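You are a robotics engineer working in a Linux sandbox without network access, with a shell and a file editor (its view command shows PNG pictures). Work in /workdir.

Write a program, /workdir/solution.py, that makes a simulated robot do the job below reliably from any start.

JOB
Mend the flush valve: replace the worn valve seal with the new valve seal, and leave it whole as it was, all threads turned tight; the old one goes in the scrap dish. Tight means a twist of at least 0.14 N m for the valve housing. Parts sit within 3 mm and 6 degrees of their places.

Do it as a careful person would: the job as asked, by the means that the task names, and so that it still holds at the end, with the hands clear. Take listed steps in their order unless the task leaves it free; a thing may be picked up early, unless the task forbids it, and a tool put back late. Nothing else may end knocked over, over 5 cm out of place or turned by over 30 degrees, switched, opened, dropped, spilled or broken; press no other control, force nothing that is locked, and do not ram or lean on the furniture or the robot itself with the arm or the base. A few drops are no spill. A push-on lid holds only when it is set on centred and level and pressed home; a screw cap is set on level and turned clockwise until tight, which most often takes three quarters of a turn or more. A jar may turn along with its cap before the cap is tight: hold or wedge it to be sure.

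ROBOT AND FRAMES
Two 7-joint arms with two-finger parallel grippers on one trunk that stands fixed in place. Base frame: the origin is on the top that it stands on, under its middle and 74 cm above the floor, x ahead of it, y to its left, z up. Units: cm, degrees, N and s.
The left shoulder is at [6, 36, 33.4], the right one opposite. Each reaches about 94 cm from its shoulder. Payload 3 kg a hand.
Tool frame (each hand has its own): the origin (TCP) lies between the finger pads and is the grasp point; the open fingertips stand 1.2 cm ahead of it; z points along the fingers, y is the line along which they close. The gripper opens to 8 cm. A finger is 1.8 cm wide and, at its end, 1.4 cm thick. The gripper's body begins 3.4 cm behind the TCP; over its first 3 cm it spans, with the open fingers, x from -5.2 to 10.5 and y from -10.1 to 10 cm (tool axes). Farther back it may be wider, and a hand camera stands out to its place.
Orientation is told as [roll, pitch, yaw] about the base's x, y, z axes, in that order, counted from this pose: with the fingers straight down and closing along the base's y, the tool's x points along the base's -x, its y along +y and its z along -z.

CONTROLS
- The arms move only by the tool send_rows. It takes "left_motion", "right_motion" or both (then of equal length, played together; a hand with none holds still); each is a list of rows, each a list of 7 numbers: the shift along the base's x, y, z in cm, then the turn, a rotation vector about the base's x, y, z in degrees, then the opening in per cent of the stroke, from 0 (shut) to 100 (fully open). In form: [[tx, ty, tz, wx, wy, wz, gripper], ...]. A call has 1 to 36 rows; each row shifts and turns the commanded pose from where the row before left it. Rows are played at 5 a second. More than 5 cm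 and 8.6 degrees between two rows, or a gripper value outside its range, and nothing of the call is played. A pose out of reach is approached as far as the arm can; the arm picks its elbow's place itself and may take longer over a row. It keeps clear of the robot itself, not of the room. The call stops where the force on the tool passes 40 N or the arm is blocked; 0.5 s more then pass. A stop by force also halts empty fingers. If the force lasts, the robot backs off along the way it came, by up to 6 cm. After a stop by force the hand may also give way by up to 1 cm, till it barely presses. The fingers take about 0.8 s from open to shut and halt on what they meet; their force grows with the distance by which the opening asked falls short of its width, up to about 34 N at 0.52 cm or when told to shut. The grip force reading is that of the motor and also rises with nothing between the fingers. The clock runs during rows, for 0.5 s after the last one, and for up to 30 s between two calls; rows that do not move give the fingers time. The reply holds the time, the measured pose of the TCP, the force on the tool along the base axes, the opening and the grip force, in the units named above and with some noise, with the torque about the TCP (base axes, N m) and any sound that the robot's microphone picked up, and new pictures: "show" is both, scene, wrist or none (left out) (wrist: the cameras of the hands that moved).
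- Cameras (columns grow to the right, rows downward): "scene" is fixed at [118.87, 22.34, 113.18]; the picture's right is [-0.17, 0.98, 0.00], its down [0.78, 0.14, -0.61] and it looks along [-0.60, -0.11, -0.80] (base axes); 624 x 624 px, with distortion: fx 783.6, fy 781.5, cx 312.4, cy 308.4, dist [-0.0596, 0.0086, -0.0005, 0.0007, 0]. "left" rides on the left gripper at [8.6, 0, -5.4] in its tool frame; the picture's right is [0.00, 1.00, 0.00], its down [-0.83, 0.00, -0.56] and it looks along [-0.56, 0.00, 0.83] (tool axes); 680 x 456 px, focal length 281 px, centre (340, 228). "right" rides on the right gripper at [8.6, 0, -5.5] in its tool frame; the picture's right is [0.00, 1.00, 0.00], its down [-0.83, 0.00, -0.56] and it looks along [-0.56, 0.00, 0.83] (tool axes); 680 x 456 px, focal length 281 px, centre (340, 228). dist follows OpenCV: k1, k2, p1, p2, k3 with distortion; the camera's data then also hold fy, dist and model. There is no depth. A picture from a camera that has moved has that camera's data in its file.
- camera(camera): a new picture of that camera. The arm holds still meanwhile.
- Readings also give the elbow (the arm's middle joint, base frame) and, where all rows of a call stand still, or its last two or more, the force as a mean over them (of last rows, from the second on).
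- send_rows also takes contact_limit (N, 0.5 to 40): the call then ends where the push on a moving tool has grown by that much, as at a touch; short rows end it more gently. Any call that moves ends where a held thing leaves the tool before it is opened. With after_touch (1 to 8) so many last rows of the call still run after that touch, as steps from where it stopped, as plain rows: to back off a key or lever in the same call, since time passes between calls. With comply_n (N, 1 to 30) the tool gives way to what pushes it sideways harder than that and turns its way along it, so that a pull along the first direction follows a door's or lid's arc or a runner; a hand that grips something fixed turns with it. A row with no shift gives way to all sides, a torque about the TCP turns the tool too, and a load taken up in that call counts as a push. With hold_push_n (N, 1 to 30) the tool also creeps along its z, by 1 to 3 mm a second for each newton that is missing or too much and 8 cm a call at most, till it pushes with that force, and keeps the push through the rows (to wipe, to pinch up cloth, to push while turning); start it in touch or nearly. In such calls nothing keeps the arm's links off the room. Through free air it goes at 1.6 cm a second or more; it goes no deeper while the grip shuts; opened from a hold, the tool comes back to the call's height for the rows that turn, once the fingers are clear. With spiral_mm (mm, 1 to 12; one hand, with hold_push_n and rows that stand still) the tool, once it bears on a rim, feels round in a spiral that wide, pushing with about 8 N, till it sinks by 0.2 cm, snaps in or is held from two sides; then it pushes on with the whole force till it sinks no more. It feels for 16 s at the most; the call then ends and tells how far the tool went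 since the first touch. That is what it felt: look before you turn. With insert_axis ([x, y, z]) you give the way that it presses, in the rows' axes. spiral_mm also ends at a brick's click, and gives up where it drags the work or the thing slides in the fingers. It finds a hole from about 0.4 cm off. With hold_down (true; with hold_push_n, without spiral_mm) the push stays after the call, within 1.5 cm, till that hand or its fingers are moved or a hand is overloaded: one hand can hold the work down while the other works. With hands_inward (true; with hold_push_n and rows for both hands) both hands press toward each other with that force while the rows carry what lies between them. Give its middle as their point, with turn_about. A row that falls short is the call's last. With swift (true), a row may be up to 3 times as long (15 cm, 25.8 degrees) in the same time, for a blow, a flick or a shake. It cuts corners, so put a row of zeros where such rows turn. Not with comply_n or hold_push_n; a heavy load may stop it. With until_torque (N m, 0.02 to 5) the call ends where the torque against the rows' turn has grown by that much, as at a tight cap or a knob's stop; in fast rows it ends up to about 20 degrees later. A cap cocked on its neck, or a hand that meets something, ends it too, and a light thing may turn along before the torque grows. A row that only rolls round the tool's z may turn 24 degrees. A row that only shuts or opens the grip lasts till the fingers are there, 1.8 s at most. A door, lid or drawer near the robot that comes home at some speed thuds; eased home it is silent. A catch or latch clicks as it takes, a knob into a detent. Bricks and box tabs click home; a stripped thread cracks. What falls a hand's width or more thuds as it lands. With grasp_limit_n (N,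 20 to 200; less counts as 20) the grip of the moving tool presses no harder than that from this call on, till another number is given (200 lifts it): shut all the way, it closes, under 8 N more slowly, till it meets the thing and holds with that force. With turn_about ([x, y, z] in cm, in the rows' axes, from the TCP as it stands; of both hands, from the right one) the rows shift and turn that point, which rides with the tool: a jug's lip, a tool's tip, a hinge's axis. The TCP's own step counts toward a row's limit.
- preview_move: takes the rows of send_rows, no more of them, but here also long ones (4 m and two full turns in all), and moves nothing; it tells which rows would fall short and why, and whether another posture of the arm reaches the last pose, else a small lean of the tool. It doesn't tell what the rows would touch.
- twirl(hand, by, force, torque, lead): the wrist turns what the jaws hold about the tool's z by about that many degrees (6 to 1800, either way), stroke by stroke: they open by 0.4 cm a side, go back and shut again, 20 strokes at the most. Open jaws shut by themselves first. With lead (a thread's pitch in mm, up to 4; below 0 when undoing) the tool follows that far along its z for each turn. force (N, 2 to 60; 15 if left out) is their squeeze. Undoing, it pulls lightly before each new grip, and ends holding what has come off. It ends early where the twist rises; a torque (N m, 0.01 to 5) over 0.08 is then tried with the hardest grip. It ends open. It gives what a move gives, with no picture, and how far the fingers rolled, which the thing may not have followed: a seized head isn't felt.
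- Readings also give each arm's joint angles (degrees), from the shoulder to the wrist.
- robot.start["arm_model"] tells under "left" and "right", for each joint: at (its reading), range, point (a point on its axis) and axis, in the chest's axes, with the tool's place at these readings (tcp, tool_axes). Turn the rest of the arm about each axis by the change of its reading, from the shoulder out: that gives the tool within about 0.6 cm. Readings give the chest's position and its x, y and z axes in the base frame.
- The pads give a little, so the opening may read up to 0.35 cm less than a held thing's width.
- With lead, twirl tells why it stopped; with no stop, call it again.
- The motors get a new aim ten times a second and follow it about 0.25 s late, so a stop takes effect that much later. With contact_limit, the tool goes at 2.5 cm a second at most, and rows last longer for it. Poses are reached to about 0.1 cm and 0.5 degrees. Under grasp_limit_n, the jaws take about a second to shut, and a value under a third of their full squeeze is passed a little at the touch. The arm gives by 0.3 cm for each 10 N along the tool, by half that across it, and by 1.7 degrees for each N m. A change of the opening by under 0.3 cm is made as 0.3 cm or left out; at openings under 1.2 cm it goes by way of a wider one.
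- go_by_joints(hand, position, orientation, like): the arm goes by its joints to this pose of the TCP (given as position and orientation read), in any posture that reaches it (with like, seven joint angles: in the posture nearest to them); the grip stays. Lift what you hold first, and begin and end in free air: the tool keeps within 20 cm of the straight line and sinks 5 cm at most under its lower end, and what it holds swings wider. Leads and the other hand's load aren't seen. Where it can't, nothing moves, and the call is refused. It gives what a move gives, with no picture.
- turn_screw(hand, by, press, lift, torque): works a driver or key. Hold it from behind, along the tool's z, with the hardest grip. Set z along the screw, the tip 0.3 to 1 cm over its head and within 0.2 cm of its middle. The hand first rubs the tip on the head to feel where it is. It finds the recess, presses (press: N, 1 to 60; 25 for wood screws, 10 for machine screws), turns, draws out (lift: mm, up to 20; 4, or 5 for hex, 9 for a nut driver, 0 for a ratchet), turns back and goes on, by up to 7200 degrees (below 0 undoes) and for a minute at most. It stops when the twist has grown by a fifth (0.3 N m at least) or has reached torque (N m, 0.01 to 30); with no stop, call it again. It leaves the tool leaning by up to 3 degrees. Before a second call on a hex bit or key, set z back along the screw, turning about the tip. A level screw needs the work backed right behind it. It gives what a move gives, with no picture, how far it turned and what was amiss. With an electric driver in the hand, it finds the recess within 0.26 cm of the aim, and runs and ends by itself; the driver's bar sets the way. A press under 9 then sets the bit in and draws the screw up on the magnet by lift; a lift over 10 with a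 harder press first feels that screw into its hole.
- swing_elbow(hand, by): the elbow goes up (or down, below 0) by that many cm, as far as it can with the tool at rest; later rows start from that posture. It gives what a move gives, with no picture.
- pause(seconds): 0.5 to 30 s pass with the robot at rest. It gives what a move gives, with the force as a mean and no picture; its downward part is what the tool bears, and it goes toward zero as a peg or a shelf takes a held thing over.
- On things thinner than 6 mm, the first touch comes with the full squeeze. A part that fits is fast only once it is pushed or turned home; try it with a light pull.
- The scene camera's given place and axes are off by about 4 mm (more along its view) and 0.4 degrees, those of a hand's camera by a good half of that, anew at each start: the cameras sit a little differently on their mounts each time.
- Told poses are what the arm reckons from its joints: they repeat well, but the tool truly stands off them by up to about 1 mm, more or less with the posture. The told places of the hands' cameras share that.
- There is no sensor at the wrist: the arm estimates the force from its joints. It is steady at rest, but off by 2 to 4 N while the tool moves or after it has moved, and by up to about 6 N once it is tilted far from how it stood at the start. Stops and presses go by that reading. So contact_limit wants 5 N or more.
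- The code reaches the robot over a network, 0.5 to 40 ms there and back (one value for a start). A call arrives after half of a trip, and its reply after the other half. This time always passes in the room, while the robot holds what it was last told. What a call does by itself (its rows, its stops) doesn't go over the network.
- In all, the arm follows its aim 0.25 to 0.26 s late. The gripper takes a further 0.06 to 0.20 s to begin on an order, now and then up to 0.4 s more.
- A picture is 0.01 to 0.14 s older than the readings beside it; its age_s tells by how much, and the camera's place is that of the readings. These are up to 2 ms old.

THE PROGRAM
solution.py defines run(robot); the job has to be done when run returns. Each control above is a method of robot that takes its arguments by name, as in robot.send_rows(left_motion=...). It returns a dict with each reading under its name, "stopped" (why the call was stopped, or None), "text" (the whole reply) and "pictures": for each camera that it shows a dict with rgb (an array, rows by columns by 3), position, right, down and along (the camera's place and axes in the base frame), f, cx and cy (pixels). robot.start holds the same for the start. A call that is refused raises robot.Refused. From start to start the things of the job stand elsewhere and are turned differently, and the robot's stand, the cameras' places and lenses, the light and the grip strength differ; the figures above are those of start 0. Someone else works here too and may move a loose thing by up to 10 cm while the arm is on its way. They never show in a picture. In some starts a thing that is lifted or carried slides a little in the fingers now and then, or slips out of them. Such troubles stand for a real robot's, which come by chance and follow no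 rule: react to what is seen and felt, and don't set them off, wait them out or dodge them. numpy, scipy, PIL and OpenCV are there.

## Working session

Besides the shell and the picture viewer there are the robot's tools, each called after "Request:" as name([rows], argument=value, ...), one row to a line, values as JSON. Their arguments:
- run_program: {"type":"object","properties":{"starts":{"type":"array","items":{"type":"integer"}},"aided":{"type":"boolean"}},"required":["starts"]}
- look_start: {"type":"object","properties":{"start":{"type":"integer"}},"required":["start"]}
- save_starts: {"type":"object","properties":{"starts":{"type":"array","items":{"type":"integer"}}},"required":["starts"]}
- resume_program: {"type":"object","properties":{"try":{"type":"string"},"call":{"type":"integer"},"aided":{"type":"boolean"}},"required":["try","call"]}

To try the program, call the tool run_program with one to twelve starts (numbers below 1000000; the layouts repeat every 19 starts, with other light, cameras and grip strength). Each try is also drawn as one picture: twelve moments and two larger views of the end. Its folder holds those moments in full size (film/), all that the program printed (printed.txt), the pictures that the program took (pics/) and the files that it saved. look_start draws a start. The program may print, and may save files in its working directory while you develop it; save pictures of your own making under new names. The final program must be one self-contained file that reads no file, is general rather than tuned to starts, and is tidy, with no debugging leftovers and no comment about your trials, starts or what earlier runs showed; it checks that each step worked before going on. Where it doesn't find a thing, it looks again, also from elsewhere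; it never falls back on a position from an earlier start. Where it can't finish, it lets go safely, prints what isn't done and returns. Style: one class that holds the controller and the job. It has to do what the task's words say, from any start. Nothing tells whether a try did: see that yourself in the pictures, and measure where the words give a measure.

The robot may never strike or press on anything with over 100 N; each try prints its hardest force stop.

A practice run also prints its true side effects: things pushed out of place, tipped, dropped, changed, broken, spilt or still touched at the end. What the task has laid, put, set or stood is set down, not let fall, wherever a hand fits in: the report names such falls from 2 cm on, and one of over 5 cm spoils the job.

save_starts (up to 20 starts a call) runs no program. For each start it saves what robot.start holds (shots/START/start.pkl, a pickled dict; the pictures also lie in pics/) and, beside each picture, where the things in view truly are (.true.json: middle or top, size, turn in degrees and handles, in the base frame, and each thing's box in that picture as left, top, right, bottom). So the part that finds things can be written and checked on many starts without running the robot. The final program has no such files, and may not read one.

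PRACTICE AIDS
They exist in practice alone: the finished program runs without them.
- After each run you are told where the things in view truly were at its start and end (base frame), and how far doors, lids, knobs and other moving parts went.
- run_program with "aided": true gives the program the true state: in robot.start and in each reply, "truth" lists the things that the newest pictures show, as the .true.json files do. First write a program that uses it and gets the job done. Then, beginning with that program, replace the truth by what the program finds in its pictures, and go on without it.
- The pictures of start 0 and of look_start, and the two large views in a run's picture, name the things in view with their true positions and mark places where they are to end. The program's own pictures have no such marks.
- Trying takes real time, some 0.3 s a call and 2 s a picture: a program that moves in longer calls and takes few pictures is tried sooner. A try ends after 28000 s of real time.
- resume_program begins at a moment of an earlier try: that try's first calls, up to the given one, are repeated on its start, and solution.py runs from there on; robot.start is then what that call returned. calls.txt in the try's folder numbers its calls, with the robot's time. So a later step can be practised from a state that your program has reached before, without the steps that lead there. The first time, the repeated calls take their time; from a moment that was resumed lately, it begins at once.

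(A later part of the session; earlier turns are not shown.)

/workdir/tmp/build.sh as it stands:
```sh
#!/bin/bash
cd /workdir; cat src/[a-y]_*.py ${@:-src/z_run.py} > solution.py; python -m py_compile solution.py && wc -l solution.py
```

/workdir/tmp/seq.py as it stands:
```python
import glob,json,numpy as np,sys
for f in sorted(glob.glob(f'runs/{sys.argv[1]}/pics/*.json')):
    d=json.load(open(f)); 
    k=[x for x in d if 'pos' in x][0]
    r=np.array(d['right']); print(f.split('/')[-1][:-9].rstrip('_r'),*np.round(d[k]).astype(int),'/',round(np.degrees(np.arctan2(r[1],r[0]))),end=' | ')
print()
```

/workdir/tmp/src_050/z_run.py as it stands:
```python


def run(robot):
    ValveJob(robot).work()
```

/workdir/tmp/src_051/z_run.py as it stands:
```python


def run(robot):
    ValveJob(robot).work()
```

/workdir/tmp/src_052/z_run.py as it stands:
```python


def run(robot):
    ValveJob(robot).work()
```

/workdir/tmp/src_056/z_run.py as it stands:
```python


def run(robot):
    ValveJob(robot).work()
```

Request:
run_program(starts=[100,101,102,103,104,105,106,107,108,109,110,111])

```text
start 100: the program ran to its end; ended at 1159 s after 773 calls; force stops 0; side effects: none; picture: runs/056_start100/film.png
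truly, at the start (base frame, cm): valve base middle [6.8, 16.5, 6.9], turned -104.0 degrees; new valve seal middle [19.9, 40.4, 1.1], turned -77.0 degrees; valve housing middle [6.8, 16.5, 7.3], turned -104.0 degrees; flush button middle [6.8, 16.5, 13.4], turned -104.0 degrees; scrap dish top [17.9, -19.8, 0.4], turned 127.0 degrees; valve leaflet middle [45.5, 12.2, 13.3], turned -110.0 degrees; yellow t-shirt middle [40.9, 65.0, 4.2], its own corners (two of the hem, then the upper outer ends) [[40.8, 72.3, 0.5], [42.3, 65.0, 0.5], [31.5, 59.6, 0.5], [49.4, 69.9, 0.5]], the middle of its top edge [40.0, 57.0, 1.1], 19% lying open; small washing basket middle [41.0, 65.0, 4.3], turned -180.0 degrees; spares tray middle [19.9, 40.4, 0.6], turned -77.0 degrees
truly, at the end (base frame, cm): valve base middle [8.6, 14.7, 6.9], turned -103.0 degrees; valve housing middle [8.6, 14.7, 7.3], turned -103.0 degrees; flush button middle [8.6, 14.7, 13.4], turned -103.0 degrees; worn valve seal middle [18.5, -19.8, 1.1], turned -10.0 degrees; scrap dish top [18.1, -20.0, 0.4], turned 127.0 degrees; yellow t-shirt middle [40.9, 65.0, 4.2], its own corners (two of the hem, then the upper outer ends) [[40.8, 72.3, 0.5], [42.3, 65.0, 0.5], [31.5, 59.6, 0.5], [49.4, 69.9, 0.5]], the middle of its top edge [40.0, 57.0, 1.1], 19% lying open
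Setback: the hand does not get to its work
Setback: the hand does not get to its work
Setback: the seal has slid in the fingers
Setback: the seal has slid in the fingers
Setback: the seal has slid in the fingers
Setback: the seal has slid in the fingers
Setback: the hand does not get to its work
The flush valve is mended.

start 101: the program ran to its end; ended at 727 s after 478 calls; force stops 0; side effects: none; picture: runs/056_start101/film.png
truly, at the start (base frame, cm): valve base middle [42.7, -4.4, 6.9], turned 73.0 degrees; new valve seal middle [16.9, -14.5, 1.1], turned 31.0 degrees; valve housing middle [42.7, -4.4, 7.3], turned 73.0 degrees; flush button middle [42.7, -4.4, 13.4], turned 73.0 degrees; scrap dish top [65.3, 27.8, 0.4], turned -136.0 degrees; valve leaflet middle [32.5, 30.0, 13.3], turned 59.0 degrees; scrap dish middle [65.3, 27.8, 1.1], turned 44.0 degrees
truly, at the end (base frame, cm): valve base middle [42.4, -5.7, 6.9], turned 67.0 degrees; valve housing middle [42.4, -5.7, 7.3], turned 65.0 degrees; flush button middle [42.4, -5.7, 13.4], turned 66.0 degrees; worn valve seal middle [65.7, 27.1, 1.1], turned -53.0 degrees; scrap dish top [65.3, 27.7, 0.4], turned -136.0 degrees
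The flush valve is mended.

start 102: the program ran to its end; ended at 718 s after 480 calls; force stops 0; side effects: none; picture: runs/056_start102/film.png
truly, at the start (base frame, cm): valve base middle [49.1, -17.4, 6.9], turned 92.0 degrees; new valve seal middle [44.1, -32.6, 1.1], turned 105.0 degrees; valve housing middle [49.1, -17.4, 7.3], turned 92.0 degrees; flush button middle [49.1, -17.4, 13.4], turned 92.0 degrees; scrap dish top [39.8, 26.0, 0.4], turned -125.0 degrees; spares tray middle [44.1, -32.6, 0.6], turned 105.0 degrees; scrap dish middle [39.8, 26.0, 1.1], turned 55.0 degrees; valve leaflet middle [20.9, -5.5, 13.3], turned 95.0 degrees
truly, at the end (base frame, cm): valve base middle [49.1, -17.3, 6.9], turned 82.0 degrees; new valve seal middle [49.1, -17.2, 4.1], turned 114.0 degrees; valve plunger middle [49.1, -17.3, 8.0], turned 83.0 degrees; valve float middle [49.1, -17.3, 6.6], turned 83.0 degrees; valve housing middle [49.1, -17.3, 7.3], turned 80.0 degrees; flush button middle [49.1, -17.3, 13.4], turned 82.0 degrees; worn valve seal middle [40.0, 25.0, 1.1], turned -172.0 degrees; scrap dish top [39.7, 25.8, 0.4], turned -125.0 degrees; yellow t-shirt middle [24.1, -59.9, 4.2], its own corners (two of the hem, then the upper outer ends) [[24.1, -67.3, 0.5], [22.7, -60.0, 0.5], [33.4, -54.6, 0.5], [15.6, -64.9, 0.5]], the middle of its top edge [25.0, -52.0, 1.1], 19% lying open; small washing basket middle [24.0, -60.0, 4.3], turned 0.0 degrees
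The flush valve is mended.

start 103: the program ran to its end; ended at 844 s after 542 calls; force stops 0; side effects: none; picture: runs/056_start103/film.png
truly, at the start (base frame, cm): valve base middle [53.0, 8.9, 6.9], turned 95.0 degrees; new valve seal middle [23.6, -14.9, 1.1], turned 40.0 degrees; valve housing middle [53.0, 8.9, 7.3], turned 95.0 degrees; flush button middle [53.0, 8.9, 13.4], turned 95.0 degrees; scrap dish top [62.5, 26.8, 0.4], turned -123.0 degrees; scrap dish middle [62.5, 26.8, 1.1], turned 57.0 degrees; valve leaflet middle [25.0, 19.5, 13.3], turned 32.0 degrees; spares tray middle [23.6, -14.9, 0.6], turned 40.0 degrees
truly, at the end (base frame, cm): valve base middle [53.1, 8.8, 6.9], turned 95.0 degrees; new valve seal middle [53.2, 8.8, 4.1], turned -67.0 degrees; valve plunger middle [53.1, 8.7, 8.0], turned 109.0 degrees; valve float middle [53.1, 8.8, 6.6], turned 109.0 degrees; valve housing middle [53.1, 8.8, 7.3], turned 94.0 degrees; flush button middle [53.1, 8.8, 13.4], turned 93.0 degrees; worn valve seal middle [63.1, 27.7, 1.1], turned 115.0 degrees; scrap dish top [62.5, 26.8, 0.4], turned -123.0 degrees
Setback: the seal has slid in the fingers
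The flush valve is mended.

start 104: the program ran to its end; ended at 834 s after 549 calls; force stops 0; side effects: none; picture: runs/056_start104/film.png
truly, at the start (base frame, cm): valve base middle [35.6, 3.6, 6.9], turned 17.0 degrees; new valve seal middle [11.2, -18.6, 1.1], turned 8.0 degrees; valve housing middle [35.6, 3.6, 7.3], turned 17.0 degrees; flush button middle [35.6, 3.6, 13.4], turned 17.0 degrees; scrap dish top [51.7, 19.3, 0.4], turned -142.0 degrees; scrap dish middle [51.7, 19.3, 1.1], turned 38.0 degrees; valve leaflet middle [23.7, 24.0, 13.3], turned 59.0 degrees
truly, at the end (base frame, cm): valve base middle [35.6, 3.6, 6.9], turned 18.0 degrees; new valve seal middle [35.7, 3.6, 4.1], turned 24.0 degrees; valve plunger middle [35.6, 3.5, 8.0], turned 24.0 degrees; valve float middle [35.6, 3.6, 6.6], turned 19.0 degrees; valve housing middle [35.6, 3.6, 7.3], turned 15.0 degrees; flush button middle [35.6, 3.6, 13.4], turned 17.0 degrees; worn valve seal middle [52.0, 20.0, 1.1], turned 0.0 degrees; scrap dish top [51.5, 19.3, 0.4], turned -140.0 degrees
The flush valve is mended.

start 105: the program ran to its end; ended at 783 s after 503 calls; force stops 2, the hardest at 41 N; side effects: none; picture: runs/056_start105/film.png
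truly, at the start (base frame, cm): valve base middle [40.9, 5.9, 6.9], turned 38.0 degrees; new valve seal middle [13.7, -9.4, 1.1], turned 8.0 degrees; valve housing middle [40.9, 5.9, 7.3], turned 38.0 degrees; flush button middle [40.9, 5.9, 13.4], turned 38.0 degrees; scrap dish top [56.1, 25.9, 0.4], turned -115.0 degrees; valve leaflet middle [32.0, 32.0, 13.3], turned 41.0 degrees; scrap dish middle [56.1, 25.9, 1.1], turned 65.0 degrees
truly, at the end (base frame, cm): valve base middle [40.6, 6.1, 6.9], turned 27.0 degrees; new valve seal middle [40.6, 6.2, 4.1], turned 71.0 degrees; valve housing middle [40.6, 6.1, 7.3], turned 32.0 degrees; flush button middle [40.6, 6.1, 13.4], turned 26.0 degrees; worn valve seal middle [57.1, 26.2, 1.1], turned 2.0 degrees; scrap dish top [56.2, 26.1, 0.4], turned -115.0 degrees
Setback: the seal has slid in the fingers
The flush valve is mended.

start 106: the program ran to its end; ended at 718 s after 472 calls; force stops 0; side effects: none; picture: runs/056_start106/film.png
truly, at the start (base frame, cm): valve base middle [52.6, -14.5, 6.9], turned 105.0 degrees; new valve seal middle [45.1, -35.7, 1.1], turned 99.0 degrees; valve housing middle [52.6, -14.5, 7.3], turned 105.0 degrees; flush button middle [52.6, -14.5, 13.4], turned 105.0 degrees; scrap dish top [43.6, 16.0, 0.4], turned -109.0 degrees; spares tray middle [45.1, -35.7, 0.6], turned 99.0 degrees; scrap dish middle [43.6, 16.0, 1.1], turned 71.0 degrees; small washing basket middle [24.0, -60.0, 4.3], turned 0.0 degrees
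truly, at the end (base frame, cm): valve base middle [53.6, -14.7, 6.9], turned 98.0 degrees; new valve seal middle [53.6, -14.7, 4.1], turned 108.0 degrees; valve plunger middle [53.6, -14.8, 8.0], turned 95.0 degrees; valve float middle [53.5, -14.8, 6.6], turned 95.0 degrees; valve housing middle [53.6, -14.7, 7.3], turned 97.0 degrees; flush button middle [53.6, -14.7, 13.4], turned 98.0 degrees; worn valve seal middle [44.0, 15.2, 1.1], turned 168.0 degrees; scrap dish top [43.3, 15.8, 0.4], turned -109.0 degrees; yellow t-shirt middle [24.1, -59.9, 4.2], its own corners (two of the hem, then the upper outer ends) [[24.1, -67.3, 0.5], [22.7, -60.0, 0.5], [33.4, -54.6, 0.5], [15.6, -64.9, 0.5]], the middle of its top edge [25.0, -52.0, 1.1], 19% lying open; small washing basket middle [24.0, -60.0, 4.3], turned 0.0 degrees
The flush valve is mended.

start 107: the program ran to its end; ended at 820 s after 535 calls; force stops 0; side effects: none; picture: runs/056_start107/film.png
truly, at the start (base frame, cm): valve base middle [38.9, 10.3, 6.9], turned 6.0 degrees; new valve seal middle [18.7, -14.7, 1.1], turned 71.0 degrees; valve housing middle [38.9, 10.3, 7.3], turned 6.0 degrees; flush button middle [38.9, 10.3, 13.4], turned 6.0 degrees; scrap dish top [60.2, 26.5, 0.4], turned -113.0 degrees; scrap dish middle [60.2, 26.5, 1.1], turned 67.0 degrees; valve leaflet middle [23.2, 24.0, 13.3], turned 43.0 degrees
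truly, at the end (base frame, cm): valve base middle [41.6, 10.2, 6.9], turned 6.0 degrees; valve housing middle [41.6, 10.2, 7.3], turned 5.0 degrees; flush button middle [41.6, 10.2, 13.4], turned 7.0 degrees; worn valve seal middle [59.7, 27.4, 1.1], turned 22.0 degrees; scrap dish top [59.8, 26.5, 0.4], turned -112.0 degrees
The flush valve is mended.

start 108: the program ran to its end; ended at 825 s after 538 calls; force stops 1, the hardest at 41 N; side effects: none; picture: runs/056_start108/film.png
truly, at the start (base frame, cm): valve base middle [44.1, 1.4, 6.9], turned 61.0 degrees; new valve seal middle [11.4, -17.5, 1.1], turned 13.0 degrees; valve housing middle [44.1, 1.4, 7.3], turned 61.0 degrees; flush button middle [44.1, 1.4, 13.4], turned 61.0 degrees; scrap dish top [54.5, 16.8, 0.4], turned -115.0 degrees; scrap dish middle [54.5, 16.8, 1.1], turned 65.0 degrees; valve leaflet middle [22.8, 19.1, 13.3], turned 60.0 degrees
truly, at the end (base frame, cm): valve base middle [44.1, 1.2, 6.9], turned 61.0 degrees; valve housing middle [44.1, 1.2, 7.3], turned 59.0 degrees; flush button middle [44.1, 1.2, 13.4], turned 60.0 degrees; worn valve seal middle [55.2, 17.0, 1.1], turned 57.0 degrees; scrap dish top [55.0, 16.5, 0.4], turned -116.0 degrees
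Setback: the right arm was stopped on its way: stopped (right hand): the force on the tool passed its limit at 41 N (the readings are from after the stop); the commanded pose is now the measured one
The flush valve is mended.

start 109: the program ran to its end; ended at 757 s after 507 calls; force stops 0; side effects: none; picture: runs/056_start109/film.png
truly, at the start (base frame, cm): valve base middle [48.3, -7.7, 6.9], turned 98.0 degrees; new valve seal middle [53.0, -37.9, 1.1], turned 119.0 degrees; valve housing middle [48.3, -7.7, 7.3], turned 98.0 degrees; flush button middle [48.3, -7.7, 13.4], turned 98.0 degrees; scrap dish top [20.4, 3.2, 0.4], turned -41.0 degrees; spares tray middle [53.0, -37.9, 0.6], turned 119.0 degrees; valve leaflet middle [19.1, -23.1, 13.3], turned 135.0 degrees
truly, at the end (base frame, cm): valve base middle [48.3, -7.8, 6.9], turned 97.0 degrees; new valve seal middle [48.3, -7.8, 4.1], turned 144.0 degrees; valve plunger middle [48.2, -7.9, 8.0], turned 132.0 degrees; valve float middle [48.2, -7.9, 6.6], turned 131.0 degrees; valve housing middle [48.3, -7.8, 7.3], turned 97.0 degrees; flush button middle [48.3, -7.8, 13.4], turned 98.0 degrees; worn valve seal middle [21.1, 3.5, 1.1], turned 175.0 degrees; scrap dish top [20.1, 3.5, 0.4], turned -42.0 degrees
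The flush valve is mended.

start 110: the program ran to its end; ended at 503 s after 322 calls; force stops 0; side effects: none; picture: runs/056_start110/film.png
truly, at the start (base frame, cm): valve base middle [21.4, 17.5, 6.9], turned -158.0 degrees; new valve seal middle [20.4, 42.4, 1.1], turned -123.0 degrees; valve housing middle [21.4, 17.5, 7.3], turned -158.0 degrees; flush button middle [21.4, 17.5, 13.4], turned -158.0 degrees; scrap dish top [18.2, -19.7, 0.4], turned 88.0 degrees; valve leaflet middle [45.8, 14.4, 13.3], turned -72.0 degrees; yellow t-shirt middle [40.9, 64.9, 4.2], its own corners (two of the hem, then the upper outer ends) [[40.9, 72.3, 0.5], [42.3, 65.0, 0.5], [31.6, 59.6, 0.5], [49.4, 69.9, 0.5]], the middle of its top edge [40.0, 57.0, 1.1], 19% lying open; small washing basket middle [41.0, 65.0, 4.3], turned 180.0 degrees; spares tray middle [20.4, 42.4, 0.6], turned -123.0 degrees
truly, at the end (base frame, cm): valve base middle [42.4, -25.5, 6.9], turned 159.0 degrees; valve plunger middle [33.0, -12.1, 3.2], turned -179.0 degrees; valve float middle [33.0, -12.1, 1.8], turned 180.0 degrees; valve housing middle [61.4, -21.1, 5.1], turned -151.0 degrees; worn valve seal middle [19.2, -19.2, 1.1], turned 130.0 degrees; scrap dish top [18.7, -20.1, 0.4], turned 86.0 degrees
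Setback: no hand gets to work at the seal
Setback: no hand gets to work at the seal
Setback: no hand gets to work at the seal
Setback: no hand gets to work at the seal
Setback: no hand gets to work at the seal
Setback: no hand gets to work at the seal
Setback: no hand gets to work at the seal
Setback: no hand gets to work at the seal
Setback: no hand gets to work at the seal
Setback: no hand gets to work at the seal
Not done: put the new seal on; push the seal home with the plunger; set the housing on; turn the housing tight; press the button on; stand the valve back in its place; take the hands clear.

start 111: the program ran to its end; ended at 905 s after 603 calls; force stops 0; side effects: none; picture: runs/056_start111/film.png
truly, at the start (base frame, cm): valve base middle [49.8, -15.3, 6.9], turned 46.0 degrees; new valve seal middle [39.6, -35.1, 1.1], turned 62.0 degrees; valve housing middle [49.8, -15.3, 7.3], turned 46.0 degrees; flush button middle [49.8, -15.3, 13.4], turned 46.0 degrees; scrap dish top [46.8, 24.8, 0.4], turned -105.0 degrees; scrap dish middle [46.8, 24.8, 1.1], turned 75.0 degrees; spares tray middle [39.6, -35.1, 0.6], turned 62.0 degrees
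truly, at the end (base frame, cm): valve base middle [50.0, -15.0, 6.9], turned 46.0 degrees; valve plunger middle [50.0, -15.0, 8.0], turned 111.0 degrees; valve float middle [49.9, -15.0, 6.6], turned 116.0 degrees; valve housing middle [50.0, -15.0, 7.3], turned 39.0 degrees; flush button middle [50.0, -15.0, 13.4], turned 46.0 degrees; worn valve seal middle [47.4, 25.3, 1.1], turned 26.0 degrees; scrap dish top [47.1, 24.8, 0.4], turned -105.0 degrees; yellow t-shirt middle [24.1, -59.9, 4.2], its own corners (two of the hem, then the upper outer ends) [[24.1, -67.3, 0.5], [22.7, -60.0, 0.5], [33.4, -54.6, 0.5], [15.6, -64.9, 0.5]], the middle of its top edge [25.0, -52.0, 1.1], 19% lying open; small washing basket middle [24.0, -60.0, 4.3], turned 0.0 degrees
Setback: the seal has slid in the fingers
Setback: the seal has slid in the fingers
The flush valve is mended.
```

```bash
cd /workdir && cmp solution.py tmp/final_056.py; cat src/f_plan.py; python tmp/seq.py 056_start110
```

```text
    # ------------------------------------------------------------------ choosing how and where

    def place(self, name):
        return self.things[name][:3, 3]

    def either_hand(self, paths, hands=HANDS, **conditions):
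        """Options for these paths while the other hand waits, the easiest first."""
        options = [option for hand in hands
                   for option in self.options(hand, paths, self.resting[OTHER[hand]], **conditions)]
        return sorted(options, key=self.effort)

    def grip_kind(self, name):
        if self.tilts.get(name) == 90:
            return "lying " + name
        return "base" if name == "valve" and "housing" not in self.stack else name

    def grip_options(self, name, pose, lean=0.0, hands=HANDS):
        """Ways to grip a thing that stands in this pose, numbered by their turn about it."""
        on_rod = pose[2, 3] > 2
        turns = (0, 180) if self.tilts.get(name) == 90 else AZIMUTHS
        grips = grip_pose(self.grip_kind(name), pose[:3, 3], np.add(yaw_of(pose), turns), lean)
        paths = [down_to(grip, 18 - pose[2, 3] if on_rod else 12) for grip in grips]
        under = "valve" if on_rod else "dish" if name == "worn seal" else "tray"
        return self.either_hand(paths, hands, skip=(name, under))

    def lift_option(self, name):
        """A way to lift a loose part, with the hand leaning no more than it must."""
        options = [(self.effort(option) + abs(lean) / 10, option) for lean in (0, 20, 35, 48, -20)
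                   for option in self.grip_options(name, self.things[name], lean)[:1]]
        return min(options, key=lambda item: item[0])[1] if options else None

    def carry_option(self, name, target, leans=(0,), keep_yaw=False):
        """The way to grip a loose thing so that the same hand can stand it at the target."""
        starts = []
        for lean in leans:
            ends = {(end["hand"], end["number"] * keep_yaw): end
                    for end in self.grip_options(name, target, lean)[::-1]}
            for start in self.grip_options(name, self.things[name], lean):
                if end := ends.get((start["hand"], start["number"] * keep_yaw)):
                    cost = self.effort(start) - end["merit"] + lean / 25
                    starts.append((cost, dict(start, margin=min(start["margin"], end["margin"]))))
        return min(starts, key=lambda item: item[0])[1] if starts else None

    def goal_of(self, part):
        """Where a part is to end."""
        if part == "worn seal":
            return shifted(self.things["dish"], UP * TRAY_FLOOR)
        return shifted(self.things["valve"], UP * SEATS[part])

    def onward_option(self, part):
        return self.carry_option(part, self.goal_of(part), (0, 20, 40) if part == "worn seal" else (0,))

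    def twist_options(self, place):
        """Ways to come down on the housing and turn it by a stroke, anticlockwise."""
        grips = grip_pose("valve", at_height(place, 0), AZIMUTHS)
        paths = [np.concatenate([down_to(grip, 16), line(grip, turned(grip, STROKE), turn_step=24)])
                 for grip in grips]
        return self.either_hand(paths, skip=("valve",))

    def partner_paths(self, part, place, azimuth):
        """How the pulling hand may come down on a part, given the azimuth of the holding hand."""
        turns, lean = ((-40, -20, 0, 20, 40), 0) if part == "button" else ((160, 180, 200), 45)
        return [down_to(grip_pose(part, at_height(place, SEATS[part]), azimuth + turn, lean), 21 - SEATS[part])
                for turn in turns]

    def pairing(self, part, place):
        """The best options for one hand to hold the valve at a place while the other pulls a part."""
        close = dict(skip=("valve",), close_work=True)
        paths = [polyline(*holder_poses(place, azimuth, 7), holder_poses(place, azimuth, 12.9)[2])
                 for azimuth in AZIMUTHS]
        pairs = []
        for hand in HANDS:
            for hold in self.options(hand, paths, **close):
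                partner = self.partner_paths(part, place, AZIMUTHS[hold["number"]])
                for pull in self.options(OTHER[hand], partner, self.balls(hand, hold["trace"][::2]), **close):
                    pairs.append((dict(hold, other=self.balls(pull["hand"], pull["trace"])), pull))
        return max(pairs, key=lambda pair: pair[0]["merit"] + pair[1]["merit"], default=())

    def elbow_room(self, place):
        """The least margin of the work that is still to be done on a valve at this place."""
        pairs = [self.pairing(part, place) for part in ("button", "worn seal") if part in self.stack]
        twists = self.twist_options(place)
        if not (all(pairs) and twists):
            return -1.0
        return min([max(twist["margin"] for twist in twists)] + [o["margin"] for pair in pairs for o in pair])

    def free_spots(self, name, near, wanted, hands=HANDS):
        """Bare places for a thing within reach of these hands, the roomiest and nearest first."""
        cells = np.argwhere(self.inland > 8)
        spots = np.pad(cells * MAP_CELL, ((0, 0), (0, 1))) + MAP_CORNER
        room = self.room(spots, skip=(name,))
        for hand in hands:
            room[abs(np.linalg.norm((spots - self.arms[hand]["points"][0])[:, :2], axis=1) - 53) > 28] = 0
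        merits = np.minimum(room, wanted) - 0.15 * np.linalg.norm(spots - at_height(near, 0), axis=1)
        chosen = []
        for i in np.argsort(-merits):
            if room[i] > THING_POSTS[name][0][0] + 3 and all(np.linalg.norm(spots[i] - s) > 4 for s in chosen):
                chosen.append(spots[i])
        return make_pose(np.reshape(chosen, (-1, 3)), np.eye(3))
000 33 44 41 / 90 | 000 40 -2 41 / 90 | 000_s 17 -67 68 / -13 | 008 21 -11 55 / 135 | 012 54 -9 53 / 165 | 015 49 -45 53 / 135 | 021 22 11 55 / 30 | 025 55 9 53 / 0 | 028 51 46 53 / 15 | 036 29 14 29 / -113 | 039 29 14 23 / -113 | 049 44 -34 29 / -166 | 056 44 -34 29 / -166 | 064 46 -42 31 / 15 | 070 43 -17 28 / -5 | 080 43 -17 23 / -5 | 086 43 -17 19 / -5 | 089 43 -17 24 / -5 | 091 43 -17 24 / -5 | 099 32 5 19 / -36 | 106 32 5 19 / -36 | 110 47 -18 33 / -30 | 113 46 -18 22 / -30 | 126 41 -17 17 / 10 | 135 34 -22 17 / 66 | 144 34 -22 17 / 66 | 153 34 -22 17 / 66 | 162 34 -22 17 / 66 | 171 35 -22 17 / 66 | 181 34 -22 17 / 66 | 189 34 -22 17 / 66 | 198 34 -22 17 / 66 | 202 47 -18 17 / -30 | 205 47 -18 19 / -30 | 210 69 -17 27 / -58 | 216 69 -16 27 / -58 | 219 47 -19 29 / -36 | 223 47 -19 22 / -36 | 228 47 -19 16 / -36 | 232 35 -4 23 / -16 | 239 35 -4 23 / -16 | 245 47 -42 31 / 15 | 249 42 -27 32 / 175 | 252 42 -28 27 / 175 | 293 17 -22 23 / 148 | 294 17 -22 23 / 148 | 300 18 -21 24 / 148 | 
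```

View /workdir/runs/056_start110/film.png

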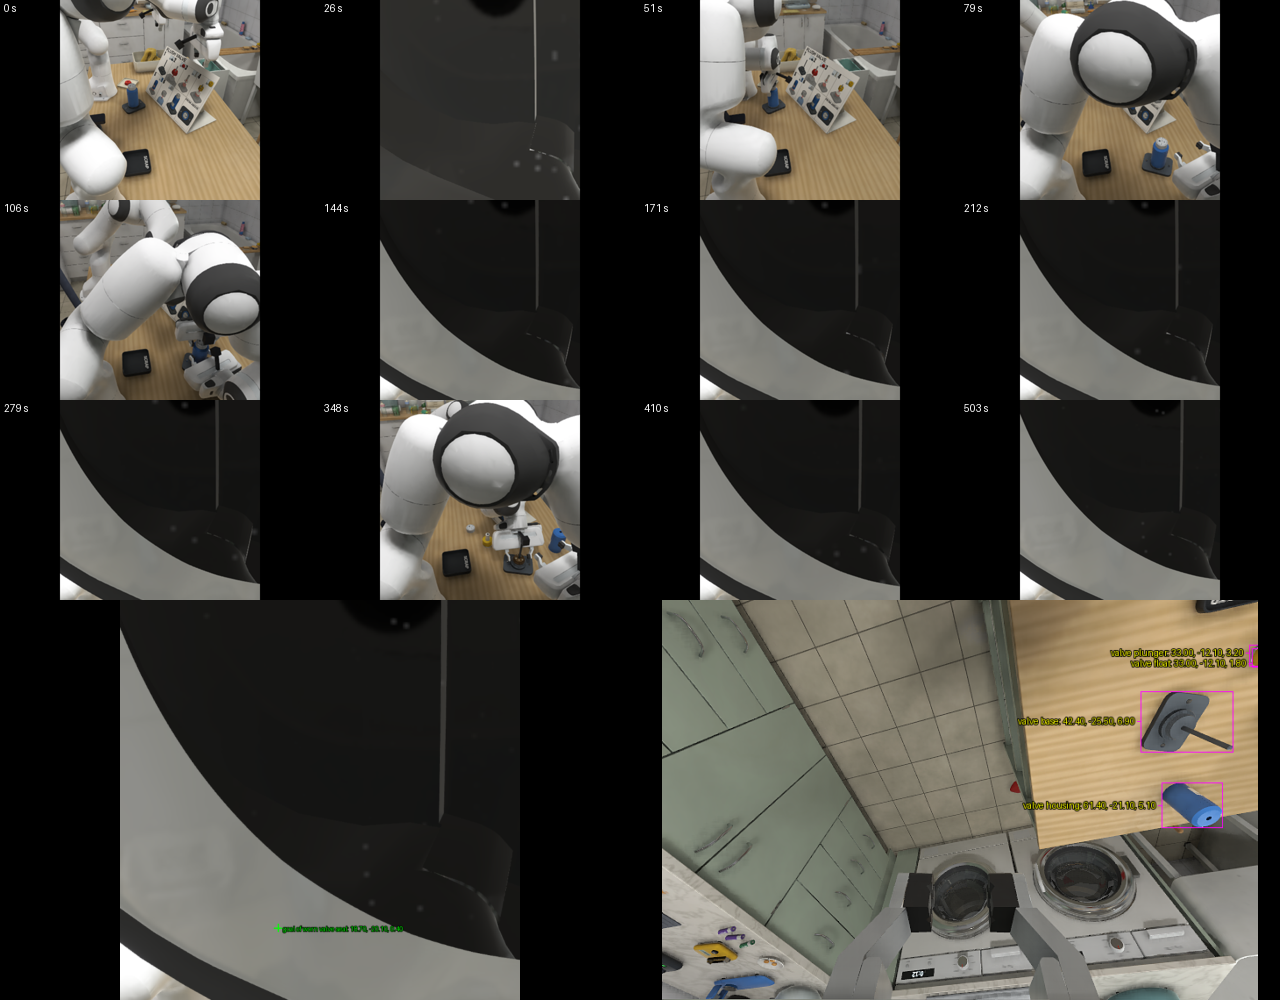

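```bash
cd /workdir && cat src/c_kin.py; cat tmp/sim.py; cat tmp/sims.sh; sed -n 296,322p runs/056_start110/calls.txt | tr '\n' ';'; cat runs/056_start110/pics/300_right.json
```

```text
    # ------------------------------------------------------------------ the arms' geometry

    def read_arm(self, hand):
        """The arm's joints and the balls that cover it, as they stand at the start."""
        model = self.robot.start["arm_model"][hand]
        chest = np.array(self.robot.start["chest position"])
        points, axes = np.array(model["point"]) + chest, np.array(model["axis"])
        axes /= np.linalg.norm(axes, axis=1)[:, None]
        tool = make_pose(model["tcp"] + chest, np.transpose(model["tool_axes"]))
        twists = np.zeros((7, 4, 4))
        for twist, axis, point in zip(twists, axes, points):
            twist[:3, :3], twist[:3, 3] = cross_matrix(axis), -np.cross(axis, point)
        shoulder, elbow, wrist = points[0], points[3], points[4]
        upper = axes[2] * np.sign(axes[2] @ (elbow - shoulder))
        fore = axes[4] * np.sign(axes[4] @ (wrist - elbow))
        mirror = 1 if hand == "right" else -1
        inwards = mirror * axes[5]
        balls = [(0, shoulder + 7 * axes[1], 6.0), (0, shoulder - 7 * axes[1], 6.0),
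                 (2, shoulder + 13 * upper, 7.0), (2, shoulder + 24 * upper, 6.5),
                 (3, elbow + 5.3 * axes[3], 6.0), (3, elbow - 5.3 * axes[3], 6.0),
                 (3, wrist - 32 * fore, 6.3), (3, wrist - 24 * fore, 6.0),
                 (4, wrist - 16 * fore + 4 * inwards, 5.5), (4, wrist - 8 * fore + 8 * inwards, 4.5),
                 (4, wrist + 7 * inwards, 5.8), (5, wrist, 5.5)]
        arm_count = len(balls)
        balls += [(6, (tool @ [x, mirror * y, z, 1])[:3], radius) for x, y, z, radius in HAND_BALLS]
        limits = np.array(model["range"])
        limits[3, 0] = max(limits[3, 0], 30)  # a stretched arm neither steers nor feels well
        return dict(at=np.array(model["at"]), limits=limits, points=points, axes=axes, tool=tool,
                    twists=twists, squares=twists @ twists, arm_count=arm_count,
                    links=np.array([ball[0] for ball in balls]),
                    centres=np.array([[*ball[1], 1] for ball in balls]),
                    radii=np.array([ball[2] for ball in balls]))

    def link_motions(self, hand, joints):
        """How each link has moved from where it stood at the start."""
        arm = self.arms[hand]
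        angle = np.radians(joints - arm["at"])[..., None, None]
        links = np.eye(4) + np.sin(angle) * arm["twists"] + (1 - np.cos(angle)) * arm["squares"]
        for j in range(1, 7):
            links[..., j, :, :] = links[..., j - 1, :, :] @ links[..., j, :, :]
        return links

    def tool_at(self, hand, joints):
        return self.link_motions(hand, joints)[..., 6, :, :] @ self.arms[hand]["tool"]

    def balls(self, hand, joints):
        """Centre and radius of the balls that cover the arm at these joint angles."""
        arm = self.arms[hand]
        balls = apply(self.link_motions(hand, joints)[..., arm["links"], :, :], arm["centres"])
        balls[..., 3] = arm["radii"]
        return balls

    def postures(self, hand, poses):
        """The postures that reach each pose, sampled over the last joint: pose numbers, angles."""
        arm = self.arms[hand]
        axes, limits, at = arm["axes"], arm["limits"], arm["at"]
        shoulder, elbow, wrist, flange = arm["points"][[0, 3, 4, 6]]
        samples = np.arange(limits[6, 0] + 8, limits[6, 1] - 7, 8.0) - at[6]
        number, q7 = np.repeat(np.arange(len(poses)), len(samples)), np.tile(samples, len(poses))
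        back = spin(axes[6], -q7)
        motion = poses[number] @ np.linalg.inv(arm["tool"])
        motion = motion @ make_pose(flange - back @ flange, back)
        goal = apply(transposed(motion[:, :3, :3]), shoulder - motion[:, :3, 3]) - wrist
        fore, upper = wrist - elbow, shoulder - elbow
        cosine = (fore @ fore + upper @ upper - (goal ** 2).sum(1))
        cosine /= 2 * np.linalg.norm(fore) * np.linalg.norm(upper)
        q4 = angle_about(axes[3], fore, upper) - np.degrees(np.arccos(np.clip(cosine, -1, 1)))
        bend = spin(axes[3], q4)
        bent = transposed(bend) @ upper - fore
        numbers, solutions, middle = [], [], limits.mean(1)
        for wrist_branch in (1, -1):
            q5, q6, wrist_ok = two_turns(axes[4], axes[5], goal, bent, wrist_branch)
            rest = motion[:, :3, :3] @ transposed(bend @ spin(axes[4], q5) @ spin(axes[5], q6))
            for branch in (1, -1):
                q1, q2, shoulder_ok = two_turns(axes[0], axes[1], axes[2], rest @ axes[2], branch)
                roll = transposed(spin(axes[0], q1) @ spin(axes[1], q2)) @ rest
                q3 = angle_about(axes[2], axes[3], roll @ axes[3])
                joints = wrapped(np.stack([q1, q2, q3, q4, q5, q6, q7], 1) + at - middle) + middle
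                ok = wrist_ok & shoulder_ok & (abs(cosine) < 1)
                ok &= ((joints > limits[:, 0]) & (joints < limits[:, 1])).all(1)
                numbers.append(number[ok])
                solutions.append(joints[ok])
        return np.concatenate(numbers), np.concatenate(solutions)

    def follow(self, hand, joints, paths):
        """The joint angles along paths, moving the joints as little as may be, and the miss."""
        arm = self.arms[hand]
        trace, misses = [], []
        for k in range(paths.shape[1]):
            for _ in range(3):
                links = self.link_motions(hand, joints)
                tool = links[:, 6] @ arm["tool"]
                axes = apply(links[..., :3, :3], arm["axes"])
                points = apply(links[..., :3, :3], arm["points"]) + links[..., :3, 3]
                rates = np.concatenate([np.cross(axes, tool[:, None, :3, 3] - points), 30 * axes], 2)
                turn = np.cross(tool[:, :3, :3], paths[:, k, :3, :3], axis=1).sum(2) / 2
                error = np.concatenate([paths[:, k, :3, 3] - tool[:, :3, 3], 30 * turn], 1)
                damped = transposed(rates) @ rates + np.eye(6)
                change = np.degrees(rates @ np.linalg.solve(damped, error[..., None]))[..., 0]
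                joints = joints + np.clip(change, -12, 12)
            trace.append(joints)
            misses.append(np.linalg.norm(error, axis=1))
        return np.stack(trace, 1), np.stack(misses, 1)

    # ------------------------------------------------------------------ planning

    def room(self, points, skip=(), more_posts=()):
        """How far points are from all that stands on the table, bar the things named."""
        cells = ((points - MAP_CORNER) / MAP_CELL).reshape(-1, 3).T
        room = ndimage.map_coordinates(self.free_space, cells, order=1, mode="nearest").reshape(points.shape[:-1])
        posts = TRUNK_POSTS + [(*pose[:2, 3], *post) for name, pose in self.things.items()
                               if name not in skip for post in THING_POSTS[name]]
        for x, y, radius, top in (*posts, *more_posts):
            aside = np.hypot(points[..., 0] - x, points[..., 1] - y) - radius
            room = np.minimum(room, np.hypot(np.maximum(aside, 0), np.maximum(points[..., 2] - top, 0)))
        return room

    def margin(self, hand, joints, other, skip=(), close_work=False):
        """What a posture has to spare, in cm, to the room, the other arm's balls and its limits.

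        In close work the two hands are placed to fit each other, so only their arms are kept apart.
        """
        arm = self.arms[hand]
        count = arm["arm_count"]
        balls = self.balls(hand, joints)
        centres, radii = balls[..., :3], arm["radii"]
        gaps = self.room(centres, skip, KEEP_OUT) - radii - 1.0
        gaps[..., :count] = np.minimum(gaps[..., :count] - 1.5, centres[..., :count, 2] - radii[:count] - 1)
        gaps[..., :3] = np.inf  # these sit on the arm's own column
        gaps[..., 9:] = np.minimum(gaps[..., 9:], ball_gaps(balls[..., 9:, :], balls[..., :4, :]).min(-1) - 1.5)
        if other is not None:
            apart = ball_gaps(balls, other.reshape(-1, 4)) - 2.0
            if close_work:
                apart[..., count:, np.arange(apart.shape[-1]) % len(radii) >= count] = np.inf
            gaps = np.minimum(gaps, apart.min(-1))
        spare = gaps.min(-1)
        if self.loads[hand]:
            load = self.loads[hand]
            foot = (self.tool_at(hand, joints) @ load["grip"])[..., :3, 3]
            spare = np.minimum(spare, self.room(foot + UP, skip) - THING_POSTS[load["name"]][0][0] - 0.3)
        slack = np.minimum(joints - arm["limits"][:, 0], arm["limits"][:, 1] - joints).min(-1)
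        return np.minimum(spare, (slack - 4) / 4)

    def rate(self, hand, joints, paths, other, **conditions):
        """Follow paths from postures: the joint angles, and the margin at each pose."""
        trace, misses = self.follow(hand, joints, paths)
        margins = self.margin(hand, trace, other, **conditions)
        return trace, np.where(misses > 0.3, -9.0, margins)

    def options(self, hand, paths, other=None, **conditions):
        """The best way to follow each of these paths, best first, if it has any."""
        paths = padded(paths)
        numbers, joints = self.postures(hand, paths[:, 0])
        if len(numbers) == 0:
            return []
        unease = np.linalg.norm((joints - self.arms[hand]["limits"].mean(1)) * UNEASE, axis=1)
        margins = self.margin(hand, joints, other, **conditions)
        for pose in (pose for side, pose in self.shunned if side == hand):
            margins[mismatch(paths[numbers, 0], pose) < 2] = -1
        order = np.argsort(unease - np.minimum(margins, 3))
        order = order[margins[order] >= 0]
        order = np.concatenate([order[numbers[order] == n][:8] for n in range(len(paths))])
        if len(order) == 0:
            return []
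        numbers, joints, unease = numbers[order], joints[order], unease[order]
        trace, margins = self.rate(hand, joints, paths[numbers], other, **conditions)
        margins = margins.min(1)
        merits = np.minimum(margins, 3) - unease
        best = {}
        for i in np.argsort(-merits):
            if margins[i] >= 0:
                best.setdefault(numbers[i], dict(hand=hand, number=numbers[i], path=paths[numbers[i]],
                                                 trace=trace[i], margin=margins[i], merit=merits[i],
                                                 other=other, conditions=conditions))
        return list(best.values())
# offline planning simulator: kinematics only
exec(open('tmp/p5.py').read().split("if __name__")[0])
import traceback
class Refused(Exception): pass
markings=lambda v,p: 0
class Fake:
    Refused=Refused
    def __init__(s,j): s.j=j; s.start=j.robot.start
    def preview_move(s,**a): return dict(text='')
    def go_by_joints(s,hand,position,orientation,like):
        s.j.setq(hand,np.array(like)); s.j.nj+=1; return dict(stopped=None,text='')
class Sim(ValveJob):
    nj=0; nrows=0; worst=9
    def setq(s,h,q): s.reading[h+'_joint angles']=q
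    def pose(s,h): return s.tool_at(h,s.joints(h))
    def width(s,h): return 0.5
    def send(s,h,poses,**o):
        tr,miss=s.follow(h,s.joints(h)[None],np.asarray(poses)[None]); s.setq(h,tr[0,-1]); s.aim[h]=poses[-1]; s.nrows+=len(poses)
        if miss.max()>1: print('   miss',h,round(miss.max(),1))
        lim=s.arms[h]['limits']
        if (tr<lim[:,0]).any() or (tr>lim[:,1]).any(): print('   LIMIT',h,np.round(tr[0,-1]))
    def feel(s,h,pose,limit,step=.15): s.send(h,line(s.aim[h],pose,1)); return True
    def look(s,h,n): return 0
    def snap(s,h): return None
    def learn_load(s,v): pass
    def check_load(s,v): pass
    def bear(s,h,f): pass
    def shows(s,h,p): return True
    def start_seal(s,h): s.near_tip(h); s.leave_on(h,12.6)
    def push(s,h): return 0
    def press_seal(s,o,z,f): return max(super().press_seal(o,z,f),3.4)
    def expect(s,h,k): pass
    def valve_follows(s,h,r): return 'button' in (s.loads[h] or {}).get('name','')
    def stroke(s,h,d,p,r):
        s.send(h,line(s.aim[h],turned(s.aim[h],d),turn_step=r)); s.screwed-=d
        if s.screwed>THREAD+5: s.things['valve']=turned(s.things['valve'],-15); return -15
        return 0
    def sink(s,h,z,l,step=0):
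        z=max(z,SEATS[s.loads[h]['name']]); return super().sink(h,z,l)
    def change_posture(s,o):
        q=s.joints(o['hand']).copy(); r=super().change_posture(o); print('   posture',(s.loads[o['hand']] or {}).get('name',''),o['hand'],np.round(q).astype(int),np.round(o['trace'][0]).astype(int),'FAILED' if (q==s.joints(o['hand'])).all() else ''); return r
    def set_down(s,h,foot): print('   down',s.loads[h]['name'],h,foot[:2].round(),'lean',round(stance(s.aim[h])[1])); super().set_down(h,foot)
def sim(i,shift=None):
    j=make(i); j.__class__=Sim; j.robot=Fake(j)
    if shift is not None: j.things['valve']=shifted(j.things['valve'],shift)
    j.home=j.things['valve']
    for h in HANDS: j.aim[h]=j.pose(h); j.resting[h]=j.standing(h)
    t=time.time(); print('START',i,j.place('valve')[:2].round(1),round(j.elbow_room(j.place('valve')),1))
    for title,step in j.steps()[1:]:
        if not j.carry_out(step): print('FAILED',title); break
    print('  done',round(time.time()-t),'s rows',j.nrows,'joint moves',j.nj,flush=True); return j
if __name__=='__main__':
    for i in map(int,sys.argv[1:] or range(19)): sim(i)
#!/bin/bash
cd /workdir; export OMP_NUM_THREADS=1 OPENBLAS_NUM_THREADS=1
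(python3 tmp/sim.py ${1:-0 1 2 3 4 5 6 7 8} > tmp/s1.txt 2>&1 &  python3 tmp/sim.py ${2:-9 10 11 12 13 14 15 16 17 18} > tmp/s2.txt 2>&1; wait); cat tmp/s1.txt tmp/s2.txt | grep -v "posture  .*\] $" | uniq | cut -c1-160 | awk '/^   down/{printf "%s;", $0; next} {print}' | sed 's/  */ /g; s/ lean 0//g; s/down //g'
296 467.4 s send_rows;297 468.4 s send_rows;298 469.1 s go_by_joints;299 470.0 s send_rows;300 472.1 s send_rows;301 475.5 s send_rows;302 477.6 s go_by_joints;303 478.5 s send_rows;304 479.4 s send_rows;305 480.1 s go_by_joints;306 481.0 s send_rows;307 482.0 s send_rows;308 482.7 s go_by_joints;309 483.6 s send_rows;310 485.7 s send_rows;311 489.1 s send_rows;312 491.1 s go_by_joints;313 492.1 s send_rows;314 493.0 s send_rows;315 493.7 s go_by_joints;316 494.6 s send_rows;317 495.6 s send_rows;318 496.3 s go_by_joints;319 497.2 s send_rows;320 499.2 s send_rows;321 502.9 s send_rows;322 502.9 s preview_move;cat: runs/056_start110/pics/300_right.json: No such file or directory
```

```bash
cd /workdir && cat tmp/p5.py; sed -n 262,300p runs/056_start110/calls.txt | tr '\n' ';'; ls runs/056_start110/ runs/056_start110/pics | tr '\n' ' '; ls surv | head -30; ls shots
```

```text
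import types
exec(open('tmp/v0.py').read())
exec(''.join(open(f).read() for f in sorted(glob.glob('src/[b-y]_*.py'))))
def make(i):
    s=pickle.load(open(f'shots/{i}/start.pkl','rb'))
    j=ValveJob(types.SimpleNamespace(start=s))
    M={h:calib(i,h) for h in HANDS}
    V=[load(f'surv/{i}/{h}{k}.pkl',M) for h in HANDS for k in range(3)]
    for n in("valve","seal","dish"): assert j.spot(V,n,(35,0),55)
    j.things['tray']=j.home=j.things['seal']; j.chart(V)
    j.reading.update(pickle.load(open(f'surv/{i}/scene.pkl','rb'))['state'])
    j.resting={h:j.standing(h) for h in HANDS}
    return j
if __name__=='__main__':
  for i in map(int,sys.argv[1:] or range(19)):
    j=make(i); t=time.time(); V=j.place('valve')
    o=f'{i} V {V[:2]} room {j.elbow_room(V):.1f}'
    for p in('button','worn seal'):
        r=j.pairing(p,V); o+=f' | {p[:4]} '+(f"H {r[0]['hand']} {AZIMUTHS[r[0]['number']]:.0f} {r[0]['margin']:.1f} {r[1]['margin']:.1f}" if r else '-')
    s=j.seal_option(); o+=' | seal '+(f"{s['hand']} lean {stance(s['path'][0])[1]:.0f} m {s['margin']:.1f}" if s else 'NONE')
    c=j.carry_option('seal',shifted(j.things['valve'],UP*3.4)); o+=' direct '+str(c and c['hand'])
    print(o,'t',round(time.time()-t,1))
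262 421.0 s send_rows;263 421.1 s camera;264 424.6 s send_rows;265 426.2 s go_by_joints;266 428.0 s go_by_joints;267 430.3 s go_by_joints;268 432.0 s go_by_joints;269 434.0 s go_by_joints;270 435.1 s go_by_joints;271 436.0 s go_by_joints;272 436.9 s go_by_joints;273 437.8 s send_rows;274 438.8 s send_rows;275 439.5 s go_by_joints;276 440.4 s send_rows;277 441.4 s send_rows;278 442.1 s go_by_joints;279 443.0 s send_rows;280 445.0 s send_rows;281 448.4 s send_rows;282 450.5 s go_by_joints;283 451.4 s send_rows;284 452.3 s send_rows;285 453.0 s go_by_joints;286 453.9 s send_rows;287 454.9 s send_rows;288 455.6 s go_by_joints;289 456.5 s send_rows;290 458.5 s send_rows;291 462.0 s send_rows;292 464.0 s go_by_joints;293 464.9 s send_rows;294 465.8 s send_rows;295 466.5 s go_by_joints;296 467.4 s send_rows;297 468.4 s send_rows;298 469.1 s go_by_joints;299 470.0 s send_rows;300 472.1 s send_rows;runs/056_start110/: calls.txt film film.png pics printed.txt solution.py  runs/056_start110/pics: 000_left.json 000_left.png 000_right.json 000_right.png 000_scene.json 000_scene.png 008_right.json 008_right.png 012_right.json 012_right.png 015_right.json 015_right.png 021_left.json 021_left.png 025_left.json 025_left.png 028_left.json 028_left.png 036_right.json 036_right.png 039_right.json 039_right.png 049_right.json 049_right.png 056_right.json 056_right.png 064_right.json 064_right.png 070_left.json 070_left.png 080_left.json 080_left.png 086_left.json 086_left.png 089_left.json 089_left.png 091_left.json 091_left.png 099_left.json 099_left.png 106_left.json 106_left.png 110_left.json 110_left.png 113_left.json 113_left.png 126_left.json 126_left.png 135_left.json 135_left.png 144_left.json 144_left.png 153_left.json 153_left.png 162_left.json 162_left.png 171_left.json 171_left.png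 181_left.json 181_left.png 189_left.json 189_left.png 198_left.json 198_left.png 202_left.json 202_left.png 205_left.json 205_left.png 210_left.json 210_left.png 216_left.json 216_left.png 219_left.json 219_left.png 223_left.json 223_left.png 228_left.json 228_left.png 232_left.json 232_left.png 239_left.json 239_left.png 245_right.json 245_right.png 249_left.json 249_left.png 252_left.json 252_left.png 293_left.json 293_left.png 294_left.json 294_left.png 300_left.json 300_left.png 0
1
10
11
12
13
14
15
16
17
18
2
3
4
5
6
7
8
9
0
1
10
11
12
13
14
15
16
17
18
2
3
4
5
6
7
8
9
```

Request:
save_starts(starts=[110,108,100,111])

```text
shots/110: start.pkl, pics/000_scene.true.json, pics/000_right.true.json, pics/000_left.true.json
shots/108: start.pkl, pics/000_scene.true.json, pics/000_right.true.json, pics/000_left.true.json
shots/100: start.pkl, pics/000_scene.true.json, pics/000_right.true.json, pics/000_left.true.json
shots/111: start.pkl, pics/000_scene.true.json, pics/000_right.true.json, pics/000_left.true.json
```

```bash
cd /workdir && tmp/build.sh dev/d1.py
```

```text
1981 solution.py
```

Request:
run_program(starts=[110,108,111], aided=true)

```text
start 110: the program ran to its end; ended at 498 s after 324 calls; force stops 0; side effects: none; picture: runs/058_start110/film.png
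truly, at the start (base frame, cm): valve base middle [21.4, 17.5, 6.9], turned -158.0 degrees; new valve seal middle [20.4, 42.4, 1.1], turned -123.0 degrees; valve housing middle [21.4, 17.5, 7.3], turned -158.0 degrees; flush button middle [21.4, 17.5, 13.4], turned -158.0 degrees; scrap dish top [18.2, -19.7, 0.4], turned 88.0 degrees; valve leaflet middle [45.8, 14.4, 13.3], turned -72.0 degrees; yellow t-shirt middle [40.9, 64.9, 4.2], its own corners (two of the hem, then the upper outer ends) [[40.9, 72.3, 0.5], [42.3, 65.0, 0.5], [31.6, 59.6, 0.5], [49.4, 69.9, 0.5]], the middle of its top edge [40.0, 57.0, 1.1], 19% lying open; small washing basket middle [41.0, 65.0, 4.3], turned 180.0 degrees; spares tray middle [20.4, 42.4, 0.6], turned -123.0 degrees
truly, at the end (base frame, cm): valve base middle [42.2, -25.4, 6.9], turned 142.0 degrees; new valve seal middle [20.4, 42.4, 1.1], turned -123.0 degrees; valve housing middle [56.9, -21.0, 5.1], turned -149.0 degrees; flush button middle [32.8, -12.2, 1.0], turned 119.0 degrees; spares tray middle [20.4, 42.4, 0.6], turned -123.0 degrees; yellow t-shirt middle [40.9, 64.9, 4.2], its own corners (two of the hem, then the upper outer ends) [[40.9, 72.3, 0.5], [42.3, 65.0, 0.5], [31.6, 59.6, 0.5], [49.4, 69.9, 0.5]], the middle of its top edge [40.0, 57.0, 1.1], 19% lying open; small washing basket middle [41.0, 65.0, 4.3], turned 180.0 degrees; valve leaflet middle [45.8, 14.4, 13.3], turned -72.0 degrees
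FAILED put the new seal on

start 108: the program ran to its end; ended at 883 s after 585 calls; force stops 0; side effects: none; picture: runs/058_start108/film.png
truly, at the start (base frame, cm): valve base middle [44.1, 1.4, 6.9], turned 61.0 degrees; new valve seal middle [11.4, -17.5, 1.1], turned 13.0 degrees; valve housing middle [44.1, 1.4, 7.3], turned 61.0 degrees; flush button middle [44.1, 1.4, 13.4], turned 61.0 degrees; scrap dish top [54.5, 16.8, 0.4], turned -115.0 degrees; scrap dish middle [54.5, 16.8, 1.1], turned 65.0 degrees; valve leaflet middle [22.8, 19.1, 13.3], turned 60.0 degrees
truly, at the end (base frame, cm): valve base middle [43.9, 1.1, 6.9], turned 48.0 degrees; valve housing middle [43.9, 1.1, 7.3], turned 47.0 degrees; flush button middle [43.9, 1.1, 13.4], turned 48.0 degrees; worn valve seal middle [55.5, 17.3, 1.1], turned 53.0 degrees; scrap dish top [55.0, 16.4, 0.4], turned -116.0 degrees

start 111: the program ran to its end; ended at 725 s after 486 calls; force stops 0; side effects: none; picture: runs/058_start111/film.png
truly, at the start (base frame, cm): valve base middle [49.8, -15.3, 6.9], turned 46.0 degrees; new valve seal middle [39.6, -35.1, 1.1], turned 62.0 degrees; valve housing middle [49.8, -15.3, 7.3], turned 46.0 degrees; flush button middle [49.8, -15.3, 13.4], turned 46.0 degrees; scrap dish top [46.8, 24.8, 0.4], turned -105.0 degrees; scrap dish middle [46.8, 24.8, 1.1], turned 75.0 degrees; spares tray middle [39.6, -35.1, 0.6], turned 62.0 degrees
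truly, at the end (base frame, cm): valve base middle [50.1, -15.8, 6.9], turned 46.0 degrees; valve housing middle [50.1, -15.8, 7.3], turned 45.0 degrees; flush button middle [50.1, -15.8, 13.4], turned 46.0 degrees; worn valve seal middle [47.4, 25.2, 1.1], turned 24.0 degrees; scrap dish top [47.1, 24.7, 0.4], turned -105.0 degrees; yellow t-shirt middle [24.1, -59.9, 4.2], its own corners (two of the hem, then the upper outer ends) [[24.1, -67.3, 0.5], [22.7, -60.0, 0.5], [33.4, -54.6, 0.5], [15.6, -64.9, 0.5]], the middle of its top edge [25.0, -52.0, 1.1], 19% lying open; small washing basket middle [24.0, -60.0, 4.3], turned 0.0 degrees
```

```bash
cd /workdir && cp tmp/final_056.py solution.py; ls -d runs/057*
```

```text
ls: cannot access 'runs/057*': No such file or directory
```

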